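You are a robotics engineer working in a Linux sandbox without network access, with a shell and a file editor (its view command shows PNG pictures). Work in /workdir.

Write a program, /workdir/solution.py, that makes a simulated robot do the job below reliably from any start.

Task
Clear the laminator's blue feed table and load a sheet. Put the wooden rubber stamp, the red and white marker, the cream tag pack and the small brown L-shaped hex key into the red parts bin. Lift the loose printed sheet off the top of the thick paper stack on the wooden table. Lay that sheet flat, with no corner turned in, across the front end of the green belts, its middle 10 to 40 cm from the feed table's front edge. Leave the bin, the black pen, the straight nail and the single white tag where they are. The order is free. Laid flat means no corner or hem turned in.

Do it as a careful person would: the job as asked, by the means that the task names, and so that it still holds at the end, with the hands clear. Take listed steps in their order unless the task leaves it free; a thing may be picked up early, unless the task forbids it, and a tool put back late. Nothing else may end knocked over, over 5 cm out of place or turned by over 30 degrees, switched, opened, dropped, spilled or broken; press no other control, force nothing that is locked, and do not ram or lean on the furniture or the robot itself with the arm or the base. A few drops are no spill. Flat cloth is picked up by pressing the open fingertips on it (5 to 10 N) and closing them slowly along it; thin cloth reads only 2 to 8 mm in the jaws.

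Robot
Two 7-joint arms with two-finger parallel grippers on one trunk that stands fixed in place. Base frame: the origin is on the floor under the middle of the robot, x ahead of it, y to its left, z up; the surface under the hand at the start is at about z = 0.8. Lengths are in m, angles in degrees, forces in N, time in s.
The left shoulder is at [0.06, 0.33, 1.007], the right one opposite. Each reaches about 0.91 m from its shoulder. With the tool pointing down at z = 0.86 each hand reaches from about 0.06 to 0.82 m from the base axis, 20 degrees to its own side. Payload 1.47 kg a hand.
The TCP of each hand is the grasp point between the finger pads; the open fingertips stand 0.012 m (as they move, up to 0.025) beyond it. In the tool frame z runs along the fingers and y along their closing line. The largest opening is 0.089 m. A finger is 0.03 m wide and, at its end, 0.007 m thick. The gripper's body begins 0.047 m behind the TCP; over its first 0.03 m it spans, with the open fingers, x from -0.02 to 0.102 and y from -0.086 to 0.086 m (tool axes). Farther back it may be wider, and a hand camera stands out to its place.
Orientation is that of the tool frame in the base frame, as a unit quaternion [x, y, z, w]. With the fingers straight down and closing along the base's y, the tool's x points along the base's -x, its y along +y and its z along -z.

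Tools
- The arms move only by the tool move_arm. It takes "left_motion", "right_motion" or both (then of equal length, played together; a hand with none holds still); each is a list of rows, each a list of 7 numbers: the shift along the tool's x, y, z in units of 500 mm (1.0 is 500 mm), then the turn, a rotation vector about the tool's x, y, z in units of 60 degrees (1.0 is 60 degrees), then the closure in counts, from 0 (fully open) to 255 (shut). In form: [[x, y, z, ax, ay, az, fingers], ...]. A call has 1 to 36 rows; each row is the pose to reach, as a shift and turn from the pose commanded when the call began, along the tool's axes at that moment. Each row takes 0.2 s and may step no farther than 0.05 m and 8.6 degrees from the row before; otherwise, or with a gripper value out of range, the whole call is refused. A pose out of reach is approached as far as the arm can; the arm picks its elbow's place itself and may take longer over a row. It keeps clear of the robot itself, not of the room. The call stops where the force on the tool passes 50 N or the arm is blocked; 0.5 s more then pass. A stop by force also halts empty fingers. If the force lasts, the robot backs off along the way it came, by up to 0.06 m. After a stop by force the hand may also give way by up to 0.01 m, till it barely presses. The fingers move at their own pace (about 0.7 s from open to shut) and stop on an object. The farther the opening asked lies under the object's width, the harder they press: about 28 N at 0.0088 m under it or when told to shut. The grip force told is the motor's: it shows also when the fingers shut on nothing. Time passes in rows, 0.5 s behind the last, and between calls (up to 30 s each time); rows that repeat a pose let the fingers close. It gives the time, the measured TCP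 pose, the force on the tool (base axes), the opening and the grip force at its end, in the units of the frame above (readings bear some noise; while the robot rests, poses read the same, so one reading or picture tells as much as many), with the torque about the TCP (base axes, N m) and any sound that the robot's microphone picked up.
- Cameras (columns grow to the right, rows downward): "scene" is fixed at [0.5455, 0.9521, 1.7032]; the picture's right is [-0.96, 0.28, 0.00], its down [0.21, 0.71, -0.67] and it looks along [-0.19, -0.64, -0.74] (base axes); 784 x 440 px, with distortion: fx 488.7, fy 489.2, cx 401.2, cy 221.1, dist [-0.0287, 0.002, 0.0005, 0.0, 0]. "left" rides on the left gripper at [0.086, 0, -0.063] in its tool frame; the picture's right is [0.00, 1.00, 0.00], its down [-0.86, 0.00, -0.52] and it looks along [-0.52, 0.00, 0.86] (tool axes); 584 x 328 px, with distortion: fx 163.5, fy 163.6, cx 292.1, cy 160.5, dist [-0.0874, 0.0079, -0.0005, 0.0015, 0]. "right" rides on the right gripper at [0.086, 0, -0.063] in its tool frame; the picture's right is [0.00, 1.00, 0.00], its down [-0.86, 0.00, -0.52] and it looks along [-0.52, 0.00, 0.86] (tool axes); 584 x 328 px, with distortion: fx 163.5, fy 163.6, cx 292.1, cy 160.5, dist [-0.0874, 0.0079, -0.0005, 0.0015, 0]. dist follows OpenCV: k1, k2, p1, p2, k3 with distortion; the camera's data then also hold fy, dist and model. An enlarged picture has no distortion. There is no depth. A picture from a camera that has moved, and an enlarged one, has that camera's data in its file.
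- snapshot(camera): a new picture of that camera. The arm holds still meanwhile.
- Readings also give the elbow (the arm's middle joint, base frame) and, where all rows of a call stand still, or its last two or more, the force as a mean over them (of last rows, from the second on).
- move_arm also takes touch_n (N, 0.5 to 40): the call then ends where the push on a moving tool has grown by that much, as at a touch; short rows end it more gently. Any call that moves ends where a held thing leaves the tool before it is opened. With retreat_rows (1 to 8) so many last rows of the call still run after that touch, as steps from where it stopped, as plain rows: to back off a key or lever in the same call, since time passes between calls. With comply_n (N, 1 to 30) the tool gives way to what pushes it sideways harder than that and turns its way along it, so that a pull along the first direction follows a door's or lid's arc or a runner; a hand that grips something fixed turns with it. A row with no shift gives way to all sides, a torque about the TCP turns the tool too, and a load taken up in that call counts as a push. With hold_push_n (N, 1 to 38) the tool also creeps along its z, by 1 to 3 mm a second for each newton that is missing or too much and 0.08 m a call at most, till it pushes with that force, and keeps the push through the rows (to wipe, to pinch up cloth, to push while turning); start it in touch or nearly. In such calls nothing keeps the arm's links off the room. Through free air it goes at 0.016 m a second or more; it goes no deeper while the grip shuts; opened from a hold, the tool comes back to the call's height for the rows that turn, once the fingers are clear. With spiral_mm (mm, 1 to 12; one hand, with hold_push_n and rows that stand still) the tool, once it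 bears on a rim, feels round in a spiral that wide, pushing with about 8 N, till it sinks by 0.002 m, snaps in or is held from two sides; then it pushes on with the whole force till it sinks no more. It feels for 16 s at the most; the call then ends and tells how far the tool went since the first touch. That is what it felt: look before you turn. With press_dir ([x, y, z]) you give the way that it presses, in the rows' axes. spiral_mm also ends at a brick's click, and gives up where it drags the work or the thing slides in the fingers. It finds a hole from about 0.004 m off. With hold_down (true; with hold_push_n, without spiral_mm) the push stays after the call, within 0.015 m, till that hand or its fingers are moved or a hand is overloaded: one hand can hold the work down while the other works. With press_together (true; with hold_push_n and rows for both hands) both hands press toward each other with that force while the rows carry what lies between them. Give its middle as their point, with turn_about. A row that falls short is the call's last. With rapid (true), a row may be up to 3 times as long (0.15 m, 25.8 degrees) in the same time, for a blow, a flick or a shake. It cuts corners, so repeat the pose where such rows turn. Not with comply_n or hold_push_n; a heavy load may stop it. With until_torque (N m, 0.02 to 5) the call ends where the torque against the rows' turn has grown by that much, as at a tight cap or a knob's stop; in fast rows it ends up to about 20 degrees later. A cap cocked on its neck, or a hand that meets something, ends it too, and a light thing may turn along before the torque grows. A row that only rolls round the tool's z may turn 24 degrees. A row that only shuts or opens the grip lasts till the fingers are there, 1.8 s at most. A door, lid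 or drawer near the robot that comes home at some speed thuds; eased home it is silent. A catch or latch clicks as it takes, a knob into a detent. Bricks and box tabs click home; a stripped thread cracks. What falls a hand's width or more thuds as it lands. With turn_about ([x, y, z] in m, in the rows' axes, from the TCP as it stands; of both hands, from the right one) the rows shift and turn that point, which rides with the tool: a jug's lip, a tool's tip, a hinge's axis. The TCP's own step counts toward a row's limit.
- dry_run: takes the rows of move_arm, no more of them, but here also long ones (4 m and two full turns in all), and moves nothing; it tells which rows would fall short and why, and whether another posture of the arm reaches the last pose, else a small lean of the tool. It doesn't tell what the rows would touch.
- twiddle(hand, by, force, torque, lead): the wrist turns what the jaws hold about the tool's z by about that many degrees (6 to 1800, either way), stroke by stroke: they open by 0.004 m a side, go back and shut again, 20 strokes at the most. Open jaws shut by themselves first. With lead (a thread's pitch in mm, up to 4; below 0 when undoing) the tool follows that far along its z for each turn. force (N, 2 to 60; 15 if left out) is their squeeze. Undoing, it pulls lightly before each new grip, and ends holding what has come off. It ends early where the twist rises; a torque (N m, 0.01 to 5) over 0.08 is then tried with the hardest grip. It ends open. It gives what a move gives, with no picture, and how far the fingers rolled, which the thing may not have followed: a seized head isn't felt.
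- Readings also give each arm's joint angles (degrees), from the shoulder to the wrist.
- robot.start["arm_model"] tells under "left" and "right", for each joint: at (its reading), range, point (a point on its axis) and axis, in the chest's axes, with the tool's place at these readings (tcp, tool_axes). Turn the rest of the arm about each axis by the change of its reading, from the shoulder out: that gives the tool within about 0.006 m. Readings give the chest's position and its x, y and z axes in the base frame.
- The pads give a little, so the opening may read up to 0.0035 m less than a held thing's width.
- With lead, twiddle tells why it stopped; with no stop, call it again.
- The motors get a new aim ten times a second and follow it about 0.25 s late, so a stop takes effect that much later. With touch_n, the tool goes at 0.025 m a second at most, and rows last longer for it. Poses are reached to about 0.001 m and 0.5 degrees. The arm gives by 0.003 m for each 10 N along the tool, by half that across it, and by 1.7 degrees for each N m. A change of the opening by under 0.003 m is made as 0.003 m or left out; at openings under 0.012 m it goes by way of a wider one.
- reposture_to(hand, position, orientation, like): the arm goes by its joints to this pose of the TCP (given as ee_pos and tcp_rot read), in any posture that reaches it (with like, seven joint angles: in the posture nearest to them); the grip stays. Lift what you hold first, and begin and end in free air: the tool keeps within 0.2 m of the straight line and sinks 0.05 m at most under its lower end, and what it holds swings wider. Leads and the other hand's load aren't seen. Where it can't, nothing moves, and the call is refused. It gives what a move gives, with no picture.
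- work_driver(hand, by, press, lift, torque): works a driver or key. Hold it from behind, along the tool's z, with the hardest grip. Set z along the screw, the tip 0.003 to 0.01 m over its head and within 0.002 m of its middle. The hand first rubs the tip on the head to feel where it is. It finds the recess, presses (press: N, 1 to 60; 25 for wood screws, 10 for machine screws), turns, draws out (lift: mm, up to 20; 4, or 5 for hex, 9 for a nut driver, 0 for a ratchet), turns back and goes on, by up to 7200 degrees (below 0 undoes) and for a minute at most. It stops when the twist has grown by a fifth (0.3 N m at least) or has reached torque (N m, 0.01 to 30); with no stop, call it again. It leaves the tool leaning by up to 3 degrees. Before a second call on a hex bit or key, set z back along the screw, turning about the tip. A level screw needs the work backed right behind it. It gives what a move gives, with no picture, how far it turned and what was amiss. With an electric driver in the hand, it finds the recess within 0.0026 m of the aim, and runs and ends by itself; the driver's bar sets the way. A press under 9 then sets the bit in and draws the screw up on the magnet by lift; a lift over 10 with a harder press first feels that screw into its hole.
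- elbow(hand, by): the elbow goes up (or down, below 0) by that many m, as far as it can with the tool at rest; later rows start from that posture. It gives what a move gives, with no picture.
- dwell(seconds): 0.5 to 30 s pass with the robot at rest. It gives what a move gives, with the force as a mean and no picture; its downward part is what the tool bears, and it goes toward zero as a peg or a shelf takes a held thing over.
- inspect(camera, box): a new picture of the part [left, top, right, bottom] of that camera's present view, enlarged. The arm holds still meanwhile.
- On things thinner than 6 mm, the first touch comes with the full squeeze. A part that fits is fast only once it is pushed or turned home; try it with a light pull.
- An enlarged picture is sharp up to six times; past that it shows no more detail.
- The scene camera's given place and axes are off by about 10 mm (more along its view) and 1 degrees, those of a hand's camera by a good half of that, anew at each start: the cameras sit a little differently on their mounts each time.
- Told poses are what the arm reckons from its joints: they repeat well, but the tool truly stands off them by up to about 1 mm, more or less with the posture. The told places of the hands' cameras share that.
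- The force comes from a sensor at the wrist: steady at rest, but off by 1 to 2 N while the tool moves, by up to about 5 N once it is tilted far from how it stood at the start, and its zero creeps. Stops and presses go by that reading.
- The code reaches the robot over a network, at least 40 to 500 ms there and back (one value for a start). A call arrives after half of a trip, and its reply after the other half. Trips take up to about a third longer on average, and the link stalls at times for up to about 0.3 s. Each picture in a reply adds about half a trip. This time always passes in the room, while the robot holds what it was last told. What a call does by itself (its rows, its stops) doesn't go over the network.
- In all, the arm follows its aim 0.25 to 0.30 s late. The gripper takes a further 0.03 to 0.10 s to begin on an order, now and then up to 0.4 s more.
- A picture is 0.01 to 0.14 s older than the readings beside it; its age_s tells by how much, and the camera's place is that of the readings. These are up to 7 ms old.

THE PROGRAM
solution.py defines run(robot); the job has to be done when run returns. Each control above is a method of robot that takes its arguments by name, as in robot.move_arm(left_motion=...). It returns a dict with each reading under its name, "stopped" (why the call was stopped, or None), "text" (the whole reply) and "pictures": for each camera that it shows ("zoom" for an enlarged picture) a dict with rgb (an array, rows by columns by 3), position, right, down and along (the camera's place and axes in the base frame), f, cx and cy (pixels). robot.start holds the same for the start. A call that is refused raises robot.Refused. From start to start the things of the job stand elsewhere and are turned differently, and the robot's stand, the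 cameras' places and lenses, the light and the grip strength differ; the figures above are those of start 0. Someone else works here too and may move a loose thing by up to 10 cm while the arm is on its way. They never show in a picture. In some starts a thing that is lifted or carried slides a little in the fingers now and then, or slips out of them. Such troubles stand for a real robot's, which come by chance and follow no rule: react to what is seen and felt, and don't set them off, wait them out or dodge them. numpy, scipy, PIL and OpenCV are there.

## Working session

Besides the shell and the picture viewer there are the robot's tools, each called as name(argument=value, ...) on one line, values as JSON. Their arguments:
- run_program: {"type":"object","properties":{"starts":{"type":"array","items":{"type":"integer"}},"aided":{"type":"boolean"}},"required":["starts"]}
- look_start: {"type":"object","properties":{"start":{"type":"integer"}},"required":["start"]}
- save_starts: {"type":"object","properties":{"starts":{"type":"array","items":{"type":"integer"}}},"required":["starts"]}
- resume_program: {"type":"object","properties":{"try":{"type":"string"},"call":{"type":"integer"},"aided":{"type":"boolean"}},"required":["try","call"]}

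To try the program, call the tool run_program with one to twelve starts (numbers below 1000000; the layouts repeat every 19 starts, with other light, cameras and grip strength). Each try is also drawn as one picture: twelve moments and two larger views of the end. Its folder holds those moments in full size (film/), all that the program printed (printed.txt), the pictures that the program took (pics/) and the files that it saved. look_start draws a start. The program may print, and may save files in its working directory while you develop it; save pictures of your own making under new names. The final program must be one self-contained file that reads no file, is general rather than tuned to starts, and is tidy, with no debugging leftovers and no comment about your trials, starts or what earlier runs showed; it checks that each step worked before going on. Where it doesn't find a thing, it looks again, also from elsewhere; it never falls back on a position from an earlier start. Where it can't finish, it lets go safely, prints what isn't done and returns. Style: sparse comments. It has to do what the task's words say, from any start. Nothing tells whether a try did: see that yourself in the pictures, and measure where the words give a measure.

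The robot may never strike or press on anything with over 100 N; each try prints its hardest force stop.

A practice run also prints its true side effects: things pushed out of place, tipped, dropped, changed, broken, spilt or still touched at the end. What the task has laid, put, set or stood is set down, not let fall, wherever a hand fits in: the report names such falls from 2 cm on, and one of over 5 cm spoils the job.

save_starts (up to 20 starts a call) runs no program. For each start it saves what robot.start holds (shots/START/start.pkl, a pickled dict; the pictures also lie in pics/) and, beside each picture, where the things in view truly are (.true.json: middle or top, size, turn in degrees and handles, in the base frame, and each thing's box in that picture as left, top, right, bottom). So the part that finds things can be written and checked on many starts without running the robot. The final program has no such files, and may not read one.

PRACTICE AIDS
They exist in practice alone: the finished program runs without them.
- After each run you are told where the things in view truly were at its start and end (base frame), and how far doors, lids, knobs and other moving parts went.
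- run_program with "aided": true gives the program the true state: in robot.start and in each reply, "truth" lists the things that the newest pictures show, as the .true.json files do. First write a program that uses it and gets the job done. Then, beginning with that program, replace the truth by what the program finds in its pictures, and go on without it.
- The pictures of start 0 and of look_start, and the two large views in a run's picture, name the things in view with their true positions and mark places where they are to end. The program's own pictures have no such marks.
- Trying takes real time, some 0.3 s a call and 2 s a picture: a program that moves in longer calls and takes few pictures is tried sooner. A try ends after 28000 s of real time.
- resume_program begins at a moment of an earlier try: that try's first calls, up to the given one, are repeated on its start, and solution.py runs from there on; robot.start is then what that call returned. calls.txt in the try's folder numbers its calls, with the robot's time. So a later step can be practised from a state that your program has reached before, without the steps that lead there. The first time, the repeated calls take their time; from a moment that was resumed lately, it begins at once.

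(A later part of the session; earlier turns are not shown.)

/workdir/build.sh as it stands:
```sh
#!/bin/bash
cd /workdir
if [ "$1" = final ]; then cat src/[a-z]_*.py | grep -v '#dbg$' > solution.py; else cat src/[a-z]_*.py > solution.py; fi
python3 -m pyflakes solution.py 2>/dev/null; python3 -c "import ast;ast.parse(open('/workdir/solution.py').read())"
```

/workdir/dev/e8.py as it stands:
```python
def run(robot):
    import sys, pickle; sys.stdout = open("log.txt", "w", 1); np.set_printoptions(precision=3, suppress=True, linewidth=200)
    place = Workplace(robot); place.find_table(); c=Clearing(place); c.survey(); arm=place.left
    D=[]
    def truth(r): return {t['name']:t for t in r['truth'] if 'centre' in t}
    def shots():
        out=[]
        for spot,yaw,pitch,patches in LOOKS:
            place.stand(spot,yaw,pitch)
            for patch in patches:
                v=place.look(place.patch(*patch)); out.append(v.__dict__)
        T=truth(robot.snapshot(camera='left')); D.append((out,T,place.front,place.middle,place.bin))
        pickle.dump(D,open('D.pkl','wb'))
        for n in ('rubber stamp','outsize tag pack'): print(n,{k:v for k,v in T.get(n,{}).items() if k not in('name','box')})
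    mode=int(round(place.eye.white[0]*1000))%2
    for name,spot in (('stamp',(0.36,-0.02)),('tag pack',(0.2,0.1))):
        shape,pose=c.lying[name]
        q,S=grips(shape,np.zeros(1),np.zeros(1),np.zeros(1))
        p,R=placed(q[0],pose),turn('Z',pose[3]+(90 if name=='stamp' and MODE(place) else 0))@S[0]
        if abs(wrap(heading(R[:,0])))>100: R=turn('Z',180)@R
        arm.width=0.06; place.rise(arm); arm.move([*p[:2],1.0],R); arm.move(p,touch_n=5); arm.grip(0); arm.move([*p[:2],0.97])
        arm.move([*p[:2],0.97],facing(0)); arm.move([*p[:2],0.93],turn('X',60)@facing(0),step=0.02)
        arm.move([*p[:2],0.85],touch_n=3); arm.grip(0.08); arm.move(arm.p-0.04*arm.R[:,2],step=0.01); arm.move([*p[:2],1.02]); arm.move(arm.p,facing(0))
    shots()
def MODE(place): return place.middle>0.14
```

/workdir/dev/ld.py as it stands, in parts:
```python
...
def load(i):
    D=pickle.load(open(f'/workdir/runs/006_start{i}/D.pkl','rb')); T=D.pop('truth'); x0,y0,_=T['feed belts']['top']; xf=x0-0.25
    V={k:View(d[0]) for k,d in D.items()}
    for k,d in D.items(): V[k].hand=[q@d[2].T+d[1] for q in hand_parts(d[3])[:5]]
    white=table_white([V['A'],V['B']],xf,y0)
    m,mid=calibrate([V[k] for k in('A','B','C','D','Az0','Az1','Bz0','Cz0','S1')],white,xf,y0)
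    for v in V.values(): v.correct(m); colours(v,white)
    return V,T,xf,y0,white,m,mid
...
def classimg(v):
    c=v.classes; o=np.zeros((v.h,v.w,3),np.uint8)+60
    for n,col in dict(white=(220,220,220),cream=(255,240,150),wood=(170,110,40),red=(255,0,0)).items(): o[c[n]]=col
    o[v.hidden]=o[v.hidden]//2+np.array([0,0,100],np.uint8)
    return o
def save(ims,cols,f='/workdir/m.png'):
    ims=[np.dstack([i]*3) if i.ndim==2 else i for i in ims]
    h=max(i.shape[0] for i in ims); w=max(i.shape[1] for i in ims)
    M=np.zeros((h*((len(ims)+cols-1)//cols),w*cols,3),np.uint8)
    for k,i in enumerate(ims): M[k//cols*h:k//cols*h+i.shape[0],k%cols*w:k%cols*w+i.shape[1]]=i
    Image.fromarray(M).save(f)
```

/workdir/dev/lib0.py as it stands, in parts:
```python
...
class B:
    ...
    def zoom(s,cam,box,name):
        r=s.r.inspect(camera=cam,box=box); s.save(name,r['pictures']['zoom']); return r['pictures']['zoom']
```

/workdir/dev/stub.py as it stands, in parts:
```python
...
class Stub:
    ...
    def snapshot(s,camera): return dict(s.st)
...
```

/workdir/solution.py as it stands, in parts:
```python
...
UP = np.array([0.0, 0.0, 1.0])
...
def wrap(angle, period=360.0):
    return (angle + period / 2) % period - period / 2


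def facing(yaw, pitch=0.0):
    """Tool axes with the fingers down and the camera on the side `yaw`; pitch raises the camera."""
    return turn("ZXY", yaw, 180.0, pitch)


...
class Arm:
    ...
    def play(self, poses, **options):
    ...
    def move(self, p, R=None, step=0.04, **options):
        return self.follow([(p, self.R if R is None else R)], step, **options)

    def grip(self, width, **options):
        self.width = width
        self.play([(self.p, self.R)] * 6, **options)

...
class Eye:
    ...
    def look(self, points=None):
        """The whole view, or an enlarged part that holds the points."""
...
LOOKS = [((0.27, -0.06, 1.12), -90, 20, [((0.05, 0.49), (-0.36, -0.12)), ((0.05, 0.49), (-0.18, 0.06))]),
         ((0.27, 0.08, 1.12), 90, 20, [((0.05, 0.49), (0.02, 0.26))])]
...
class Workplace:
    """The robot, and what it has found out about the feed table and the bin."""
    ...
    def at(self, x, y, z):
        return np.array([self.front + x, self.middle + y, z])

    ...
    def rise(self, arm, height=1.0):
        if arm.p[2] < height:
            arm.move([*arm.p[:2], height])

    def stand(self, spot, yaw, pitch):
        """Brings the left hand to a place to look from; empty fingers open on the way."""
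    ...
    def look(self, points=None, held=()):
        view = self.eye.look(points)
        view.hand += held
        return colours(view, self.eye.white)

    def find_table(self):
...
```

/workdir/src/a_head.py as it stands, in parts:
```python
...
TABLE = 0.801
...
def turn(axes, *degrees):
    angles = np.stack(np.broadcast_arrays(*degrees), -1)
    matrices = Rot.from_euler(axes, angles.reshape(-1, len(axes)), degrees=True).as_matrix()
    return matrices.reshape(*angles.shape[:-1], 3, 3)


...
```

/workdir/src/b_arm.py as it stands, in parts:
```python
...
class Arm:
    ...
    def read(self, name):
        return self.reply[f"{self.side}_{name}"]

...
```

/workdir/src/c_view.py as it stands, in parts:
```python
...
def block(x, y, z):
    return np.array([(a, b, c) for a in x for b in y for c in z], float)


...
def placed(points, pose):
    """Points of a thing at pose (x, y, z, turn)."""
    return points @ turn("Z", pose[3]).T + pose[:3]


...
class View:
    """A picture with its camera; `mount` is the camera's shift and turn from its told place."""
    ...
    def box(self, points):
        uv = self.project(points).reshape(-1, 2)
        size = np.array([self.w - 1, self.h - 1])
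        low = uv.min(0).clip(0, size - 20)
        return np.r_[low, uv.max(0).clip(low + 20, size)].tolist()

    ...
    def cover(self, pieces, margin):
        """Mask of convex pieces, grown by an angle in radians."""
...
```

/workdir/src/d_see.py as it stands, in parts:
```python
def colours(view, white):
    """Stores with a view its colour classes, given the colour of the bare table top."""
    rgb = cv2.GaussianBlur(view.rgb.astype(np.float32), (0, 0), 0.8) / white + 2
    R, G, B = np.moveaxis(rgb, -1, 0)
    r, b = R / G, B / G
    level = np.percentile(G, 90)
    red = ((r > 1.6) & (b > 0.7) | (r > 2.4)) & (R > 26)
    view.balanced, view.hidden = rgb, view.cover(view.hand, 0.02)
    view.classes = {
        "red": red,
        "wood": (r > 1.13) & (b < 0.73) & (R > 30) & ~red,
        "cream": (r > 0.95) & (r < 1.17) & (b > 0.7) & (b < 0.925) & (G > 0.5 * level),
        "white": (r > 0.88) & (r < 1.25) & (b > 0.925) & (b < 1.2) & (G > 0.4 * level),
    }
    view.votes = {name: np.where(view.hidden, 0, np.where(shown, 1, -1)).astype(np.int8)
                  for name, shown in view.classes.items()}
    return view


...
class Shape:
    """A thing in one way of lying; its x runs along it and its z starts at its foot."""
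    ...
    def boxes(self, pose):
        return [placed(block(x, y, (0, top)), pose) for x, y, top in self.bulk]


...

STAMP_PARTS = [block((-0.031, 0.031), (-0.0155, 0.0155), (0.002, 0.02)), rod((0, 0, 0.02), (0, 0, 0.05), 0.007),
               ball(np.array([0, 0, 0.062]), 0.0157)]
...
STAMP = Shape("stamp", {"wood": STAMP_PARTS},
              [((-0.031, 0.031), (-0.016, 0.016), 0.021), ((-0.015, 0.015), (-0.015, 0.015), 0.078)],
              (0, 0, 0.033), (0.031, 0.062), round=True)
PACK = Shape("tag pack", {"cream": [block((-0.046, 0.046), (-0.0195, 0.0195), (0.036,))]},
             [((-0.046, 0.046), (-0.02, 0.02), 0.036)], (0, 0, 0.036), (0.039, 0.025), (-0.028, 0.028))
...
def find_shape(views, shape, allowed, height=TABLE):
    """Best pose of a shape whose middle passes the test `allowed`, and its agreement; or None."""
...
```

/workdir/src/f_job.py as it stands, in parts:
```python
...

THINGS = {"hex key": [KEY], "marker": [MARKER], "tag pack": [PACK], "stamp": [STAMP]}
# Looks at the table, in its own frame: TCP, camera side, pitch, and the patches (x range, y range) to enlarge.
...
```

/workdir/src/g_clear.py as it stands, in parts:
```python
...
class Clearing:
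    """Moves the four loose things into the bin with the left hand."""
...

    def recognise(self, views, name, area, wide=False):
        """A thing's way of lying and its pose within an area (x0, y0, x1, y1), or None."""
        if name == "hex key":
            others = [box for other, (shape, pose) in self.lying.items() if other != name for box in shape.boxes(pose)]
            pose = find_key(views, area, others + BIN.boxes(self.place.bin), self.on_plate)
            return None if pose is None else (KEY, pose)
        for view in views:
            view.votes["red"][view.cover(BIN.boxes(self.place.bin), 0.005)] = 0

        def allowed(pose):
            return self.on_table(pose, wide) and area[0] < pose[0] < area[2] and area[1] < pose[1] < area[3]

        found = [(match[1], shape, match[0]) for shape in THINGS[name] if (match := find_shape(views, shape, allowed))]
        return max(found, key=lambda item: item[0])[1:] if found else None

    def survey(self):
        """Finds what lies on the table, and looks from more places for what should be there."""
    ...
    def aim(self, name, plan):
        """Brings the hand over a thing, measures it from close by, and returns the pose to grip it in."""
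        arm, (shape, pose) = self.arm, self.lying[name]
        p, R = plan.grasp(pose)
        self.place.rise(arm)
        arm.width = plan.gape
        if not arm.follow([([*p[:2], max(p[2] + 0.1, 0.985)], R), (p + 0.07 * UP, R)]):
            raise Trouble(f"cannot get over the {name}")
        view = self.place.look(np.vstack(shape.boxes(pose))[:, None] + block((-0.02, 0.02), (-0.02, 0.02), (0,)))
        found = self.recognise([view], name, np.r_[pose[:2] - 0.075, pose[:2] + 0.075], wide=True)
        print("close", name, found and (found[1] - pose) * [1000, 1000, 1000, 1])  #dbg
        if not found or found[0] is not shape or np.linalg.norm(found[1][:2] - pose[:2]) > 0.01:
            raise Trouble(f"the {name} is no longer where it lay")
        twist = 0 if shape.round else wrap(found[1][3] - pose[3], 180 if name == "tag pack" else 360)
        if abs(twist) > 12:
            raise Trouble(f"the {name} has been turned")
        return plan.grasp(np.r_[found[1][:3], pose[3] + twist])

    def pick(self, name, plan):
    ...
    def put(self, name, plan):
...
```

run_program(starts=[20,36,33], aided=true)

```text
start 20: the program ran to its end; ended at 121 s after 49 calls; force stops 0; side effects: none; picture: runs/014_start20/film.png
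truly, at the start (base frame, m): rubber stamp middle [0.5, 0.326, 0.84], turned -81.0 degrees; parts bin middle [0.73, 0.21, 0.864], turned 0.0 degrees; hex key middle [0.587, 0.32, 0.803], turned -29.0 degrees; outsize tag pack middle [0.322, 0.209, 0.819], turned -11.0 degrees; marker pen middle [0.468, 0.05, 0.809], turned 161.0 degrees; printed sheet middle [0.395, 0.811, 1.048], its own corners [[0.2, 1.005, 1.048], [0.291, 0.557, 1.048], [0.59, 0.618, 1.048], [0.499, 1.066, 1.048]], 100% lying open; feed belts top [0.44, 0.215, 0.802], turned -90.0 degrees
truly, at the end (base frame, m): rubber stamp middle [0.5, 0.325, 0.823], turned 90.0 degrees; parts bin middle [0.73, 0.21, 0.864], turned 0.0 degrees; hex key middle [0.587, 0.32, 0.803], turned -29.0 degrees; outsize tag pack middle [0.322, 0.259, 0.819], turned -4.0 degrees; marker pen middle [0.468, 0.05, 0.809], turned 161.0 degrees; printed sheet middle [0.395, 0.811, 1.048], its own corners [[0.2, 1.005, 1.048], [0.291, 0.557, 1.048], [0.59, 0.618, 1.048], [0.499, 1.066, 1.048]], 100% lying open; feed belts top [0.44, 0.215, 0.802], turned -90.0 degrees; side guide middle [0.575, 0.497, 0.823], slid to 0.0 (shut 0.0, open 0.03); pen cap middle [0.551, 0.493, 0.805], turned -89.0 degrees; blank tag middle [0.486, 0.511, 0.8], its own corners [[0.434, 0.521, 0.8], [0.443, 0.48, 0.8], [0.539, 0.501, 0.8], [0.53, 0.542, 0.8]], 100% lying open; guide clamp screw middle [0.5, 0.588, 0.859], turned to 0.0 degrees (shut 0.0, open 180.0); pen middle [0.599, 0.493, 0.804], turned -89.0 degrees; front belt roller middle [0.254, 0.216, 0.774], turned to 0.0 degrees (shut 0.0, open 360.0)
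truly, parts that move: front belt roller turns from 0 (shut) to 360 (open) degrees: 0 at the start, 0 to 0 on the way, 0 at the end; side guide slides from 0 (shut) to 30 (open) mm: 0 at the start, 0 to 0 on the way, 0 at the end; guide clamp screw turns from 0 (shut) to 180 (open) degrees: 0 at the start, 0 to 0 on the way, 0 at the end; knee stop slides from 0 (shut) to 8 (open) mm: 0 at the start, 0 to 0 on the way, 0 at the end

start 36: the program ran to its end; ended at 111 s after 49 calls; force stops 0; side effects: none; picture: runs/014_start36/film.png
truly, at the start (base frame, m): rubber stamp middle [0.425, 0.182, 0.84], turned -6.0 degrees; parts bin middle [0.73, 0.11, 0.864], turned 0.0 degrees; hex key middle [0.432, 0.016, 0.803], turned 179.0 degrees; outsize tag pack middle [0.47, 0.276, 0.819], turned 170.0 degrees; marker pen middle [0.354, -0.059, 0.809], turned 4.0 degrees; printed sheet middle [0.395, 0.711, 1.048], its own corners [[0.2, 0.905, 1.048], [0.291, 0.457, 1.048], [0.59, 0.518, 1.048], [0.499, 0.966, 1.048]], 100% lying open; feed belts top [0.44, 0.115, 0.802], turned -90.0 degrees
truly, at the end (base frame, m): rubber stamp middle [0.424, 0.2, 0.816], turned 2.0 degrees; parts bin middle [0.73, 0.11, 0.864], turned 0.0 degrees; hex key middle [0.432, 0.016, 0.803], turned 179.0 degrees; outsize tag pack middle [0.469, 0.299, 0.819], turned 180.0 degrees; marker pen middle [0.354, -0.059, 0.809], turned 4.0 degrees; printed sheet middle [0.395, 0.711, 1.048], its own corners [[0.2, 0.905, 1.048], [0.291, 0.457, 1.048], [0.59, 0.518, 1.048], [0.499, 0.966, 1.048]], 100% lying open; feed belts top [0.44, 0.115, 0.802], turned -90.0 degrees; side guide middle [0.576, 0.397, 0.823], slid to 0.0 (shut 0.0, open 0.03); pen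 cap middle [0.551, 0.393, 0.805], turned -89.0 degrees; blank tag middle [0.487, 0.411, 0.8], its own corners [[0.434, 0.421, 0.8], [0.443, 0.38, 0.8], [0.539, 0.401, 0.8], [0.53, 0.442, 0.8]], 100% lying open; guide clamp screw middle [0.5, 0.488, 0.859], turned to 0.0 degrees (shut 0.0, open 180.0); pen middle [0.599, 0.393, 0.804], turned -89.0 degrees; front belt roller middle [0.254, 0.116, 0.774], turned to 0.0 degrees (shut 0.0, open 360.0)
truly, parts that move: front belt roller turns from 0 (shut) to 360 (open) degrees: 0 at the start, 0 to 0 on the way, 0 at the end; side guide slides from 0 (shut) to 30 (open) mm: 0 at the start, 0 to 0 on the way, 0 at the end; guide clamp screw turns from 0 (shut) to 180 (open) degrees: 0 at the start, 0 to 0 on the way, 0 at the end

start 33: the program ran to its end; ended at 111 s after 49 calls; force stops 0; side effects: none; picture: runs/014_start33/film.png
truly, at the start (base frame, m): rubber stamp middle [0.492, 0.156, 0.84], turned 6.0 degrees; parts bin middle [0.73, 0.16, 0.864], turned 0.0 degrees; hex key middle [0.444, 0.373, 0.803], turned -96.0 degrees; outsize tag pack middle [0.394, 0.22, 0.819], turned 22.0 degrees; marker pen middle [0.548, 0.03, 0.809], turned 1.0 degrees; printed sheet middle [0.395, 0.761, 1.048], its own corners [[0.2, 0.955, 1.048], [0.291, 0.507, 1.048], [0.59, 0.568, 1.048], [0.499, 1.016, 1.048]], 100% lying open; feed belts top [0.44, 0.165, 0.802], turned -90.0 degrees; guide clamp screw middle [0.5, 0.538, 0.859], turned to 0.0 degrees (shut 0.0, open 180.0); printed sheet bundle middle [0.394, 0.791, 1.032], turned -79.0 degrees; printed sheet bundle middle [0.395, 0.791, 1.009], turned -78.0 degrees; printed sheet bundle middle [0.396, 0.791, 0.987], turned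 -79.0 degrees; printed sheet bundle middle [0.395, 0.791, 0.964], turned -79.0 degrees; blank tag middle [0.487, 0.461, 0.8], its own corners [[0.434, 0.471, 0.8], [0.443, 0.43, 0.8], [0.539, 0.451, 0.8], [0.53, 0.492, 0.8]], 100% lying open; printed sheet bundle middle [0.395, 0.791, 0.941], turned -79.0 degrees; side guide middle [0.576, 0.447, 0.823], slid to 0.0 (shut 0.0, open 0.03); pen cap middle [0.551, 0.443, 0.805], turned -89.0 degrees
truly, at the end (base frame, m): rubber stamp middle [0.493, 0.142, 0.823], turned -90.0 degrees; parts bin middle [0.73, 0.16, 0.864], turned 0.0 degrees; hex key middle [0.444, 0.373, 0.803], turned -96.0 degrees; outsize tag pack middle [0.395, 0.243, 0.819], turned 1.0 degrees; marker pen middle [0.548, 0.03, 0.809], turned 1.0 degrees; printed sheet middle [0.395, 0.761, 1.048], its own corners [[0.2, 0.955, 1.048], [0.291, 0.507, 1.048], [0.59, 0.568, 1.048], [0.499, 1.016, 1.048]], 100% lying open; feed belts top [0.44, 0.165, 0.802], turned -90.0 degrees; side guide middle [0.576, 0.447, 0.823], slid to 0.0 (shut 0.0, open 0.03); pen cap middle [0.551, 0.443, 0.805], turned -89.0 degrees; blank tag middle [0.487, 0.461, 0.8], its own corners [[0.434, 0.471, 0.8], [0.443, 0.43, 0.8], [0.539, 0.451, 0.8], [0.53, 0.492, 0.8]], 100% lying open; guide clamp screw middle [0.5, 0.538, 0.859], turned to 0.0 degrees (shut 0.0, open 180.0); pen middle [0.599, 0.443, 0.804], turned -89.0 degrees; front belt roller middle [0.254, 0.166, 0.774], turned to 0.0 degrees (shut 0.0, open 360.0)
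truly, parts that move: guide clamp screw turns from 0 (shut) to 180 (open) degrees: 0 at the start, 0 to 0 on the way, 0 at the end; side guide slides from 0 (shut) to 30 (open) mm: 0 at the start, 0 to 0 on the way, 0 at the end; front belt roller turns from 0 (shut) to 360 (open) degrees: 0 at the start, 0 to 0 on the way, 0 at the end
```

```bash
cd /workdir && grep -hE "^rubber|^outsize" runs/014_*/log.txt | cut -c1-220; cat > dev/ld2.py <<'EOF'
exec(open('/workdir/dev/ld.py').read())
def load2(path,k=-1):
    out,T,f,m,b=pickle.load(open(path,'rb'))[k]; V=[]
    for d in out:
        v=View.__new__(View); v.__dict__.update(d); V.append(v)
    return V,T,f,m,b
def crop(v,c,r=0.07,n=200):
    b=np.array(v.box(block((-r,r),(-r,r),(0,0.03))+[c[0],c[1],TABLE])).astype(int)
    return [cv2.resize(i[b[1]:b[3],b[0]:b[2]],(n,n)) for i in (v.rgb,classimg(v))]
EOF
python3 - <<'EOF'
exec(open('/workdir/dev/ld2.py').read())
ims=[]
for s in (20,36,33):
    V,T,f,m,b=load2(f'/workdir/runs/014_start{s}/D.pkl')
    for n in ('rubber stamp','outsize tag pack'):
        for v in V[1:]: ims+=crop(v,T[n]['centre'],n=170)
save(ims,8)
EOF
```

```text
rubber stamp {'centre': [0.5, 0.325, 0.823], 'size': [0.062, 0.032, 0.078], 'yaw': 90.0, 'tilt': 107, 'foot_top_z': [0.782, 0.864], 'handles': [[0.5, 0.304, 0.817]]}
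outsize tag pack {'centre': [0.322, 0.259, 0.819], 'size': [0.092, 0.039, 0.036], 'yaw': -4.0, 'tilt': 2, 'foot_top_z': [0.8, 0.838]}
rubber stamp {'centre': [0.493, 0.142, 0.823], 'size': [0.062, 0.032, 0.078], 'yaw': -90.0, 'tilt': 110, 'foot_top_z': [0.781, 0.866], 'handles': [[0.493, 0.122, 0.816]]}
outsize tag pack {'centre': [0.395, 0.243, 0.819], 'size': [0.092, 0.039, 0.036], 'yaw': 1.0, 'tilt': 4, 'foot_top_z': [0.8, 0.838]}
rubber stamp {'centre': [0.424, 0.2, 0.816], 'size': [0.062, 0.032, 0.078], 'yaw': 2.0, 'tilt': 91, 'foot_top_z': [0.8, 0.833], 'handles': [[0.424, 0.178, 0.816]]}
outsize tag pack {'centre': [0.469, 0.299, 0.819], 'size': [0.092, 0.039, 0.036], 'yaw': 180.0, 'tilt': 4, 'foot_top_z': [0.8, 0.839]}
```

View /workdir/m.png

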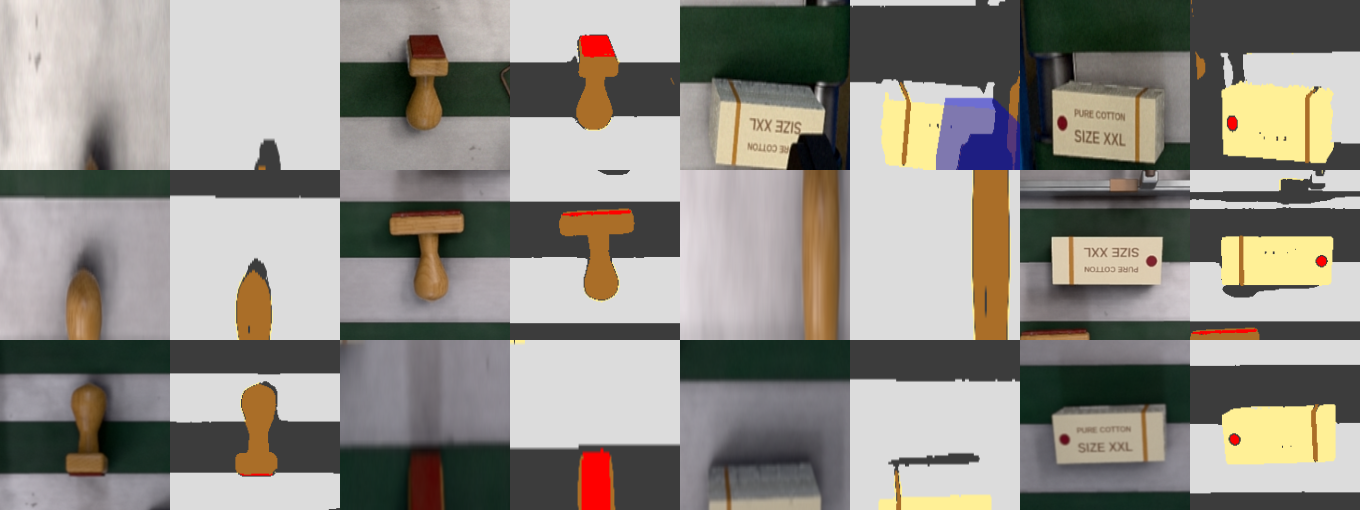

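```bash
cd /workdir && python3 - <<'EOF'
def sub(f,a,b,n=1):
    s=open(f).read(); assert a in s,(f,a); open(f,'w').write(s.replace(a,b,n))
f='src/d_see.py'
sub(f,'''PACK = Shape(''','''STAMP_ON_SIDE = Shape("stamp on its side", {"wood": tipped(STAMP_PARTS, turn("YZ", 90, 90))},
                      [((-0.062, 0.016), (-0.031, 0.031), 0.032)], (-0.035, 0, 0.016), (0.031, 0.0157), pitch=(-10, 10))
STAMP_ON_END = Shape("stamp on its end", {"wood": tipped(STAMP_PARTS, turn("Y", 108))},
                     [((-0.069, 0.016), (-0.016, 0.016), 0.064)], (-0.028, 0, 0.025), (0.031, 0.0157), pitch=(-8, 8))
PACK = Shape(''')
sub(f,'''STAMP_PARTS = [''','''def tipped(pieces, R):
    """The stamp's pieces when it is turned about its knob and the knob lies on the table."""
    return [(piece - [0, 0, 0.062]) @ R.T + [0, 0, 0.0157] for piece in pieces]


STAMP_PARTS = [''')
sub(f,'''                  for name, shown in view.classes.items()}
''','''                  for name, shown in view.classes.items()}
    view.votes["wood"][red] = 0
''')
sub('src/f_job.py','"stamp": [STAMP]}','"stamp": [STAMP, STAMP_ON_SIDE, STAMP_ON_END]}')
f='src/g_clear.py'
sub(f,'def recognise(self, views, name, area, wide=False):','def recognise(self, views, name, area, wide=False, known=None):')
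sub(f,'''        found = [(match[1], shape, match[0]) for shape in THINGS[name] if (match := find_shape(views, shape, allowed))]
''','''        shapes = [known] if known else THINGS[name]
        found = [(match[1], shape, match[0]) for shape in shapes if (match := find_shape(views, shape, allowed))]
''')
sub(f,'pose[:2] + 0.075], wide=True)','pose[:2] + 0.075], True, shape)')
sub(f,'if not found or found[0] is not shape or ','if not found or ')
EOF
./build.sh; cat > dev/t5.py <<'EOF'
exec(open('/workdir/dev/ld2.py').read())
np.set_printoptions(precision=3)
def test(V,T,f,m):
    for v in V: v.votes['wood'][v.classes['red']]=0
    ok=lambda p: p[0]>f and abs(p[1]-m)<0.245
    r=[find_shape(V,s,ok) for s in (STAMP,STAMP_ON_SIDE,STAMP_ON_END)]
    k=int(np.argmax([x[1] if x else 0 for x in r])); print(k,[x and int(x[1]) for x in r],r[k][0],T['rubber stamp']['handles'],T['rubber stamp']['tilt'])
for s in (20,36,33):
    V,T,f,m,b=load2(f'/workdir/runs/014_start{s}/D.pkl'); test(V,T,f,m)
for i in (0,1,2,5,8,13,14,16):
    V,T,xf,y0,*_=load(i); test([V[k] for k in('Az0','Az1','Bz0')],T,xf,y0)
EOF
python3 dev/t5.py
```

```text
2 [1550, None, 1861] [  0.501   0.304   0.801 -89.122] [[0.5, 0.304, 0.817]] 107
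1 [2039, 3833, 2631] [  0.424   0.179   0.801 -88.297] [[0.424, 0.178, 0.816]] 91
2 [1711, None, 2356] [  0.493   0.121   0.801 -89.122] [[0.493, 0.122, 0.816]] 110
0 [3241, None, None] [ 0.509 -0.107  0.801 81.228] [[0.51, -0.108, 0.862]] 0
0 [3448, None, None] [ 0.503  0.328  0.801 97.848] [[0.5, 0.326, 0.862]] 0
0 [4999, None, None] [   0.509    0.17     0.801 -118.152] [[0.509, 0.17, 0.862]] 1
0 [4444, None, None] [   0.503    0.272    0.801 -148.621] [[0.502, 0.271, 0.862]] 0
0 [3071, None, None] [ 0.53   0.07   0.801 84.924] [[0.53, 0.07, 0.862]] 0
0 [2643, None, None] [  0.523   0.216   0.801 -29.545] [[0.522, 0.218, 0.862]] 2
0 [2208, None, None] [ 0.492  0.157  0.801 11.076] [[0.492, 0.156, 0.862]] 0
0 [2990, None, None] [  0.53    0.12    0.801 -93.228] [[0.53, 0.12, 0.862]] 0
```

```bash
cd /workdir && python3 - <<'EOF'
s=open('dev/e8.py').read()
s=s.replace("""        arm.move([*p[:2],0.97],facing(0)); arm.move([*p[:2],0.93],turn('X',60)@facing(0),step=0.02)
""","""        if name=='tag pack': p=place.at(0.2,0.1,0) if not MODE(place) else place.at(0.17,0.06,0); arm.move([*p[:2],0.97],facing(0))
        arm.move([*p[:2],0.97],facing(0)); arm.move([*p[:2],0.93],turn('X',60 if name=='stamp' else 72)@facing(0),step=0.02)
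""").replace("arm.move([*p[:2],0.85],touch_n=3); arm.grip(0.08); arm.move(arm.p-0.04*arm.R[:,2],step=0.01)","arm.move([*p[:2],0.85],touch_n=3); arm.grip(0.08 if name=='stamp' else 0.046); arm.move(arm.p-0.06*arm.R[:,2]*[1,1,0],step=0.01 if name=='stamp' else 0.04)")
s=s.replace("    shots()\n","    shots()\n    print(c.run())\n")
open('dev/e8.py','w').write(s)
EOF
cat src/[a-y]_*.py dev/e8.py > solution.py
```

```text
(no output)
```

run_program(starts=[20,36], aided=true)

```text
start 20: the program ran to its end; ended at 356 s after 147 calls; force stops 0; side effects: none; picture: runs/015_start20/film.png
truly, at the start (base frame, m): rubber stamp middle [0.5, 0.326, 0.84], turned -81.0 degrees; parts bin middle [0.73, 0.21, 0.864], turned 0.0 degrees; hex key middle [0.587, 0.32, 0.803], turned -29.0 degrees; outsize tag pack middle [0.322, 0.209, 0.819], turned -11.0 degrees; marker pen middle [0.468, 0.05, 0.809], turned 161.0 degrees; printed sheet middle [0.395, 0.811, 1.048], its own corners [[0.2, 1.005, 1.048], [0.291, 0.557, 1.048], [0.59, 0.618, 1.048], [0.499, 1.066, 1.048]], 100% lying open; feed belts top [0.44, 0.215, 0.802], turned -90.0 degrees
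truly, at the end (base frame, m): rubber stamp middle [0.709, 0.205, 0.821], turned 43.0 degrees; parts bin middle [0.73, 0.21, 0.864], turned 0.0 degrees; hex key middle [0.749, 0.232, 0.807], turned -34.0 degrees; outsize tag pack middle [0.717, 0.153, 0.832], turned -3.0 degrees; marker pen middle [0.738, 0.222, 0.815], turned 114.0 degrees; printed sheet middle [0.395, 0.811, 1.048], its own corners [[0.2, 1.005, 1.048], [0.291, 0.557, 1.048], [0.59, 0.618, 1.048], [0.499, 1.066, 1.048]], 100% lying open; feed belts top [0.44, 0.215, 0.802], turned -90.0 degrees; side guide middle [0.575, 0.497, 0.823], slid to 0.0 (shut 0.0, open 0.03); pen cap middle [0.551, 0.493, 0.805], turned -89.0 degrees; blank tag middle [0.486, 0.511, 0.8], its own corners [[0.434, 0.521, 0.8], [0.443, 0.48, 0.8], [0.539, 0.501, 0.8], [0.53, 0.542, 0.8]], 100% lying open; guide clamp screw middle [0.5, 0.588, 0.859], turned to 0.0 degrees (shut 0.0, open 180.0); pen middle [0.599, 0.493, 0.804], turned -89.0 degrees; front belt roller middle [0.254, 0.216, 0.774], turned to 0.0 degrees (shut 0.0, open 360.0)
truly, parts that move: front belt roller turns from 0 (shut) to 360 (open) degrees: 0 at the start, 0 to 0 on the way, 0 at the end; side guide slides from 0 (shut) to 30 (open) mm: 0 at the start, 0 to 0 on the way, 0 at the end; guide clamp screw turns from 0 (shut) to 180 (open) degrees: 0 at the start, 0 to 0 on the way, 0 at the end; knee stop slides from 0 (shut) to 8 (open) mm: 0 at the start, 0 to 0 on the way, 0 at the end; conveyor belts slides from 0 (shut) to 500000 (open) mm: 0 at the start, 0 to 0 on the way, 0 at the end

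start 36: the program ran to its end; ended at 337 s after 149 calls; force stops 0; side effects: none; picture: runs/015_start36/film.png
truly, at the start (base frame, m): rubber stamp middle [0.425, 0.182, 0.84], turned -6.0 degrees; parts bin middle [0.73, 0.11, 0.864], turned 0.0 degrees; hex key middle [0.432, 0.016, 0.803], turned 179.0 degrees; outsize tag pack middle [0.47, 0.276, 0.819], turned 170.0 degrees; marker pen middle [0.354, -0.059, 0.809], turned 4.0 degrees; printed sheet middle [0.395, 0.711, 1.048], its own corners [[0.2, 0.905, 1.048], [0.291, 0.457, 1.048], [0.59, 0.518, 1.048], [0.499, 0.966, 1.048]], 100% lying open; feed belts top [0.44, 0.115, 0.802], turned -90.0 degrees
truly, at the end (base frame, m): rubber stamp middle [0.735, 0.145, 0.827], turned 39.0 degrees; parts bin middle [0.73, 0.11, 0.864], turned 0.0 degrees; hex key middle [0.75, 0.151, 0.807], turned 101.0 degrees; outsize tag pack middle [0.702, 0.081, 0.825], turned 122.0 degrees; marker pen middle [0.73, 0.117, 0.815], turned 134.0 degrees; printed sheet middle [0.395, 0.711, 1.048], its own corners [[0.2, 0.905, 1.048], [0.291, 0.457, 1.048], [0.59, 0.518, 1.048], [0.499, 0.966, 1.048]], 100% lying open; feed belts top [0.44, 0.115, 0.802], turned -90.0 degrees; side guide middle [0.576, 0.397, 0.823], slid to 0.0 (shut 0.0, open 0.03); pen cap middle [0.551, 0.393, 0.805], turned -89.0 degrees; blank tag middle [0.487, 0.411, 0.8], its own corners [[0.434, 0.421, 0.8], [0.443, 0.38, 0.8], [0.539, 0.401, 0.8], [0.53, 0.442, 0.8]], 100% lying open; guide clamp screw middle [0.5, 0.488, 0.859], turned to 0.0 degrees (shut 0.0, open 180.0); pen middle [0.599, 0.393, 0.804], turned -89.0 degrees; front belt roller middle [0.254, 0.116, 0.774], turned to 0.0 degrees (shut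 0.0, open 360.0)
truly, parts that move: front belt roller turns from 0 (shut) to 360 (open) degrees: 0 at the start, 0 to 0 on the way, 0 at the end; side guide slides from 0 (shut) to 30 (open) mm: 0 at the start, 0 to 0 on the way, 0 at the end; guide clamp screw turns from 0 (shut) to 180 (open) degrees: 0 at the start, 0 to 0 on the way, 0 at the end; conveyor belts slides from 0 (shut) to 500000 (open) mm: 0 at the start, 0 to 0 on the way, 0 at the end
```

```bash
cd /workdir && grep -hE "^rubber|^outsize|Trying|in bin|  put|^plan (stamp|tag)|^close (stamp|tag)" runs/015_*/log.txt | cut -c1-170; python3 - <<'EOF'
exec(open('/workdir/dev/ld2.py').read())
ims=[]
for s in (20,36):
    V,T,f,m,b=load2(f'/workdir/runs/015_start{s}/D.pkl')
    for v in V[1:]: ims+=crop(v,T['outsize tag pack']['centre'],n=170)
save(ims,8)
EOF
```

```text
rubber stamp {'centre': [0.5, 0.322, 0.823], 'size': [0.062, 0.032, 0.078], 'yaw': 90.0, 'tilt': 107, 'foot_top_z': [0.782, 0.864], 'handles': [[0.5, 0.301, 0.817]]}
outsize tag pack {'centre': [0.362, 0.316, 0.819], 'size': [0.092, 0.039, 0.036], 'yaw': 1.0, 'tilt': 0, 'foot_top_z': [0.801, 0.837]}
   put [ 0.  0. -0.] 0.0216 [0.2, 0.1, -0.4]
   in bin hex key [  0.736   0.245   0.805 -59.758] [  0.736   0.245   0.805 -61.159]
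   put [0.    0.    0.003] 0.0168 [0.5, 0.4, 0.1]
   in bin marker [  0.73    0.217   0.805 117.736] [  0.734   0.222   0.808 117.935]
plan tag pack [-192.    8.  -24.   -1.  -56.  179.    6.   -2.   11.] [43. 10. 21. 28.] 0.97
close tag pack [ 8.135 -0.408 -0.     0.   ]
   put [ 0.001 -0.    -0.003] 0.0392 [0.5, -0.2, -0.7]
   in bin tag pack [  0.716   0.153   0.813 175.341] [  0.728   0.154   0.813 178.601]
plan stamp [-46.   8.   0.   4.   8. -57.  -0.   0.  18.] [39.  6. 21. 28.] 1.24
close stamp [-1.582 -0.028 -0.    -0.896]
   put [-0.001 -0.    -0.001] 0.0312 [0.6, 0.1, -0.1]
   in bin stamp [  0.701   0.209   0.822 130.143] [  0.734   0.218   0.822 -57.304]
rubber stamp {'centre': [0.428, 0.187, 0.816], 'size': [0.062, 0.032, 0.078], 'yaw': 6.0, 'tilt': 91, 'foot_top_z': [0.8, 0.833], 'handles': [[0.43, 0.165, 0.816]]}
outsize tag pack {'centre': [0.38, 0.264, 0.819], 'size': [0.092, 0.039, 0.036], 'yaw': -154.0, 'tilt': 2, 'foot_top_z': [0.8, 0.838]}
   put [ 0.     0.    -0.001] 0.0216 [-0.1, 0.1, -0.4]
   in bin hex key [ 0.739  0.132  0.805 69.554] [ 0.739  0.132  0.805 65.464]
   put [0.    0.001 0.002] 0.0168 [0.1, -0.1, -0.2]
   in bin marker [  0.733   0.115   0.805 117.284] [  0.732   0.117   0.808 118.087]
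plan tag pack [-118.   11.   -3.    5.   -3.  134.    0.   -0.   19.] [ 8. 10. 16. 18.] 1.38
close tag pack [2.077 0.946 0.    0.   ]
   put [ 0.    -0.     0.002] 0.0379 [0.0, 0.0, 0.2]
   in bin tag pack [  0.691   0.086   0.825 119.759] [  0.735   0.107   0.825 134.028]
plan stamp [ 20.  10.   0.  16.  15. -46.  -2.   1.  20.] [39.  6. 18. 22.] 1.48
close stamp [-0.886  0.099  0.     1.91 ]
   put [-0.001  0.    -0.006] 0.0312 [-0.2, -0.1, 0.3]
   in bin stamp [  0.73    0.149   0.819 122.256] [  0.745   0.124   0.819 -45.556]
```

View /workdir/m.png

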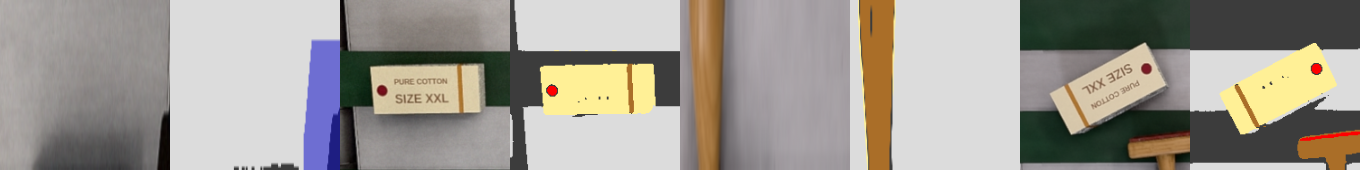

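```bash
cd /workdir && sed -i 's/np.linalg.norm(found\[1\]\[:2\] - pose\[:2\]) > 0.01:/np.linalg.norm(found[1][:2] - pose[:2]) > 0.016:/' src/g_clear.py && cat > dev/e9.py <<'EOF'
def run(robot):
    import sys, pickle; sys.stdout = open("log.txt", "w", 1); np.set_printoptions(precision=3, suppress=True, linewidth=200)
    place = Workplace(robot); place.find_table(); c=Clearing(place); arm=place.left
    D=[]
    def truth(r): return {t['name']:t for t in r['truth'] if 'centre' in t}
    def shots():
        out=[]
        for spot,yaw,pitch,patches in LOOKS:
            place.stand(spot,yaw,pitch)
            for patch in patches:
                v=place.look(place.patch(*patch)); out.append(v.__dict__)
        T=truth(robot.snapshot(camera='left')); D.append((out,T,place.front,place.middle,place.bin))
        pickle.dump(D,open('D.pkl','wb')); print(T['outsize tag pack']); return T['outsize tag pack']
    for k,tilt in enumerate((-100,-112,-125)):
        t=truth(robot.snapshot(camera='left'))['outsize tag pack']
        if 45<t['tilt']<135: break
        p=np.r_[t['centre'][:2],0.838]; R=facing(wrap(t['yaw'],180))
        arm.width=0.06; place.rise(arm); arm.move([*p[:2],1.0],R); arm.move(p,touch_n=5); arm.grip(0); arm.move([*p[:2],1.0])
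        p=place.at(0.16,-0.02,1.0)
        arm.move(p,facing(0)); arm.move(p,turn('X',-tilt*0.5)@facing(0)); arm.move(p,turn('X',-tilt)@facing(0))
        arm.move([*p[:2],0.93+0.0035*(abs(tilt)-100)],touch_n=3); arm.grip(0.05)
        q=arm.p-0.07*arm.R[:,2]*[1,1,0]; arm.play([(q,arm.R)]*3,rapid=True)
        arm.move([*arm.p[:2],1.08]); arm.move(p+0.08*UP,turn('X',50)@facing(0)); arm.move(arm.p,facing(0))
        shots()
    c.survey(); name='tag pack'
    if name in c.lying:
        plan=c.plan(name,0)
        try: c.pick(name,plan); c.put(name,plan)
        except Trouble as t: print(t)
EOF
cat src/[a-y]_*.py dev/e9.py > solution.py
```

```text
(no output)
```

run_program(starts=[39,58], aided=true)

```text
start 39: the program ran to its end; ended at 97 s after 49 calls; force stops 0; side effects: none; picture: runs/016_start39/film.png
truly, at the start (base frame, m): rubber stamp middle [0.5, 0.326, 0.84], turned -81.0 degrees; parts bin middle [0.73, 0.21, 0.864], turned 0.0 degrees; hex key middle [0.587, 0.32, 0.803], turned -29.0 degrees; outsize tag pack middle [0.322, 0.209, 0.819], turned -11.0 degrees; marker pen middle [0.468, 0.05, 0.809], turned 161.0 degrees; printed sheet middle [0.395, 0.811, 1.048], its own corners [[0.2, 1.005, 1.048], [0.291, 0.557, 1.048], [0.59, 0.618, 1.048], [0.499, 1.066, 1.048]], 100% lying open; feed belts top [0.44, 0.215, 0.802], turned -90.0 degrees; guide clamp screw middle [0.5, 0.588, 0.859], turned to 0.0 degrees (shut 0.0, open 180.0)
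truly, at the end (base frame, m): rubber stamp middle [0.5, 0.326, 0.84], turned -81.0 degrees; parts bin middle [0.73, 0.21, 0.864], turned 0.0 degrees; hex key middle [0.587, 0.32, 0.803], turned -29.0 degrees; outsize tag pack middle [0.352, 0.311, 0.821], turned 1.0 degrees; marker pen middle [0.468, 0.05, 0.809], turned 161.0 degrees; printed sheet middle [0.395, 0.811, 1.048], its own corners [[0.2, 1.005, 1.048], [0.291, 0.557, 1.048], [0.59, 0.618, 1.048], [0.499, 1.066, 1.048]], 100% lying open; feed belts top [0.44, 0.215, 0.802], turned -90.0 degrees; side guide middle [0.576, 0.497, 0.823], slid to 0.0 (shut 0.0, open 0.03); pen middle [0.599, 0.493, 0.804], turned -89.0 degrees; pen cap middle [0.551, 0.493, 0.805], turned -89.0 degrees; nail middle [0.592, 0.53, 0.801], turned -32.0 degrees; guide clamp screw middle [0.5, 0.588, 0.859], turned to 0.0 degrees (shut 0.0, open 180.0); blank tag middle [0.487, 0.511, 0.8], its own corners [[0.434, 0.521, 0.8], [0.443, 0.48, 0.8], [0.539, 0.501, 0.8], [0.53, 0.542, 0.8]], 100% lying open
truly, parts that move: guide clamp screw turns from 0 (shut) to 180 (open) degrees: 0 at the start, 0 to 0 on the way, 0 at the end; front belt roller turns from 0 (shut) to 360 (open) degrees: 0 at the start, 0 to 0 on the way, 0 at the end; side guide slides from 0 (shut) to 30 (open) mm: 0 at the start, 0 to 0 on the way, 0 at the end

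start 58: the program ran to its end; ended at 96 s after 49 calls; force stops 0; side effects: tag pack was dropped, not set down; outsize tag pack was let fall 25 cm into its place; picture: runs/016_start58/film.png
truly, at the start (base frame, m): rubber stamp middle [0.5, 0.326, 0.84], turned -81.0 degrees; parts bin middle [0.73, 0.21, 0.864], turned 0.0 degrees; hex key middle [0.587, 0.32, 0.803], turned -29.0 degrees; outsize tag pack middle [0.322, 0.209, 0.819], turned -11.0 degrees; marker pen middle [0.468, 0.05, 0.809], turned 161.0 degrees; printed sheet middle [0.395, 0.811, 1.048], its own corners [[0.2, 1.005, 1.048], [0.291, 0.557, 1.048], [0.59, 0.618, 1.048], [0.499, 1.066, 1.048]], 100% lying open; feed belts top [0.44, 0.215, 0.802], turned -90.0 degrees; front belt roller middle [0.254, 0.216, 0.774], turned to 0.0 degrees (shut 0.0, open 360.0)
truly, at the end (base frame, m): rubber stamp middle [0.5, 0.326, 0.84], turned -81.0 degrees; parts bin middle [0.73, 0.21, 0.864], turned 0.0 degrees; hex key middle [0.587, 0.32, 0.803], turned -29.0 degrees; outsize tag pack middle [0.347, 0.228, 0.821], turned -5.0 degrees; marker pen middle [0.468, 0.05, 0.809], turned 161.0 degrees; printed sheet middle [0.395, 0.811, 1.048], its own corners [[0.2, 1.005, 1.048], [0.291, 0.557, 1.048], [0.59, 0.618, 1.048], [0.499, 1.066, 1.048]], 100% lying open; feed belts top [0.44, 0.215, 0.802], turned -90.0 degrees; side guide middle [0.576, 0.497, 0.823], slid to 0.0 (shut 0.0, open 0.03); pen middle [0.599, 0.493, 0.804], turned -89.0 degrees; pen cap middle [0.551, 0.493, 0.805], turned -89.0 degrees; nail middle [0.592, 0.53, 0.801], turned -32.0 degrees; guide clamp screw middle [0.5, 0.588, 0.859], turned to 0.0 degrees (shut 0.0, open 180.0); blank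 tag middle [0.487, 0.511, 0.8], its own corners [[0.434, 0.521, 0.8], [0.443, 0.48, 0.8], [0.539, 0.501, 0.8], [0.53, 0.542, 0.8]], 100% lying open
truly, parts that move: front belt roller turns from 0 (shut) to 360 (open) degrees: 0 at the start, 0 to 0 on the way, 0 at the end; side guide slides from 0 (shut) to 30 (open) mm: 0 at the start, 0 to 0 on the way, 0 at the end; guide clamp screw turns from 0 (shut) to 180 (open) degrees: 0 at the start, 0 to 0 on the way, 0 at the end; knee stop slides from 0 (shut) to 8 (open) mm: 0 at the start, 0 to 0 on the way, 0 at the end
```

```bash
cd /workdir && grep -hvE "stand|key qual|table" runs/016_*/log.txt | sed 's/array//g' | cut -c1-260; python3 - <<'EOF'
exec(open('/workdir/dev/ld2.py').read())
import json
ims=[]
for s in (39,58):
    V,T,f,m,b=load2(f'/workdir/runs/016_start{s}/D.pkl')
    for v in V[1:]: ims+=crop(v,T['outsize tag pack']['centre'],n=170)
    f=sorted(glob.glob(f'/workdir/runs/016_start{s}/pics/*zoom.png'))[-1]; ims.append(cv2.resize(np.array(Image.open(f))[...,:3],(170,170)))
save(ims,5)
EOF
```

```text
   stop left stopped in row 8 (left hand): the held thing left the tool; the commanded pose is now the  [0.3533, 0.1944, 1.0009] [-1.2, -0.5, -0.4] 0.0
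{'name': 'outsize tag pack', 'centre': [0.352, 0.311, 0.821], 'size': [0.092, 0.039, 0.036], 'yaw': 1.0, 'tilt': 90, 'foot_top_z': [0.801, 0.841]}
survey {'stamp': ('stamp', ([  0.501,   0.327,   0.801, -80.303])), 'marker': ('marker', ([  0.467,   0.05 ,   0.801, 161.131])), 'hex key': ('hex key', ([  0.581,   0.335,   0.801, -59.038]))}
survey {'stamp': ('stamp', ([  0.502,   0.327,   0.801, -83.076])), 'marker': ('marker', ([  0.467,   0.05 ,   0.801, 161.131])), 'hex key': ('hex key', ([  0.58 ,   0.335,   0.801, -59.741]))}
{'name': 'outsize tag pack', 'centre': [0.347, 0.228, 0.821], 'size': [0.092, 0.039, 0.036], 'yaw': -5.0, 'tilt': 90, 'foot_top_z': [0.801, 0.841]}
survey {'stamp': ('stamp', ([  0.501,   0.325,   0.801, -80.303])), 'marker': ('marker', ([  0.467,   0.049,   0.801, 161.131])), 'hex key': ('hex key', ([  0.581,   0.334,   0.801, -60.15 ]))}
survey {'stamp': ('stamp', ([ 0.501,  0.326,  0.801, 96.924])), 'marker': ('marker', ([  0.467,   0.049,   0.801, 161.131])), 'hex key': ('hex key', ([  0.58 ,   0.334,   0.801, -60.555]))}
```

View /workdir/m.png

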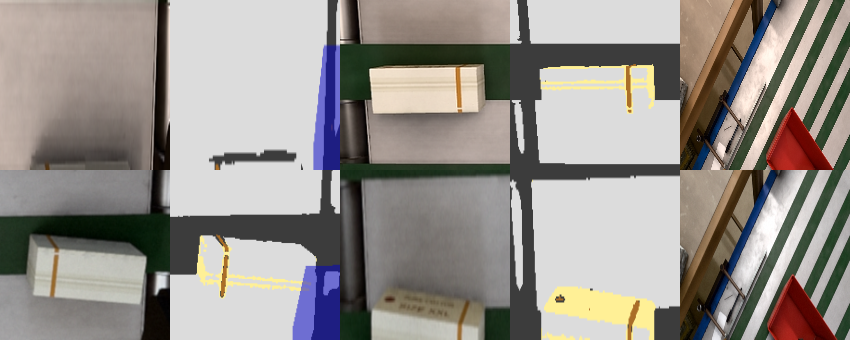

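```bash
cd /workdir && python3 - <<'EOF'
exec(open('/workdir/dev/ld2.py').read())
np.set_printoptions(precision=3)
ims=[]
for s in (39,58):
    V,T,f,m,b=load2(f'/workdir/runs/016_start{s}/D.pkl'); t=T['outsize tag pack']; pose=np.r_[t['centre'][:2],TABLE,t['yaw']]
    for v in V:
        c=cv2.GaussianBlur(v.balanced,(0,0),1.5); r,bb=c[...,0]/c[...,1],c[...,2]/c[...,1]
        top=v.cover([placed(block((-0.035,0.02),(-0.012,0.012),(0.039,)),pose)],0)&~v.hidden
        plate=v.cover([block((f+0.1,f+0.45),(m-0.33,m+0.24),(TABLE,))],0)&v.classes['white']&~v.hidden&~v.cover(PACK.boxes(pose),0.02)
        print(s,top.sum(),top.sum()>100 and (np.percentile(r[top],[10,50,90]),np.percentile(bb[top],[10,50,90]),np.median(c[top][:,1])),np.percentile(bb[plate],[1,10,50,90]),np.percentile(r[plate],[10,50,90]),np.median(c[plate][:,1]))
        ims.append((((bb<0.965)&(bb>0.7)&(r>0.95)&(r<1.17)&(c[...,1]>0.45*np.percentile(c[...,1],90)))*255).astype(np.uint8)[::2,::2])
save(ims,3)
EOF
```

```text
39 0 False [0.96  0.997 1.015 1.028] [0.987 0.997 1.013] 151.94109
39 0 False [0.948 0.988 0.999 1.007] [0.999 1.007 1.015] 156.6606
39 2489 (array([0.988, 0.99 , 0.994]), array([0.925, 0.947, 0.958]), np.float32(218.67986)) [0.929 0.97  0.993 1.005] [0.995 1.007 1.021] 167.66064
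58 0 False [0.962 0.995 1.01  1.02 ] [0.99  1.001 1.014] 153.89711
58 2345 (array([0.988, 0.991, 0.996]), array([0.925, 0.945, 0.956]), np.float32(194.43567)) [0.947 0.984 1.    1.008] [0.997 1.008 1.018] 134.55415
58 670 (array([0.987, 0.992, 0.994]), array([0.925, 0.944, 0.951]), np.float32(190.65738)) [0.937 0.975 0.996 1.003] [0.998 1.008 1.018] 149.38509
```

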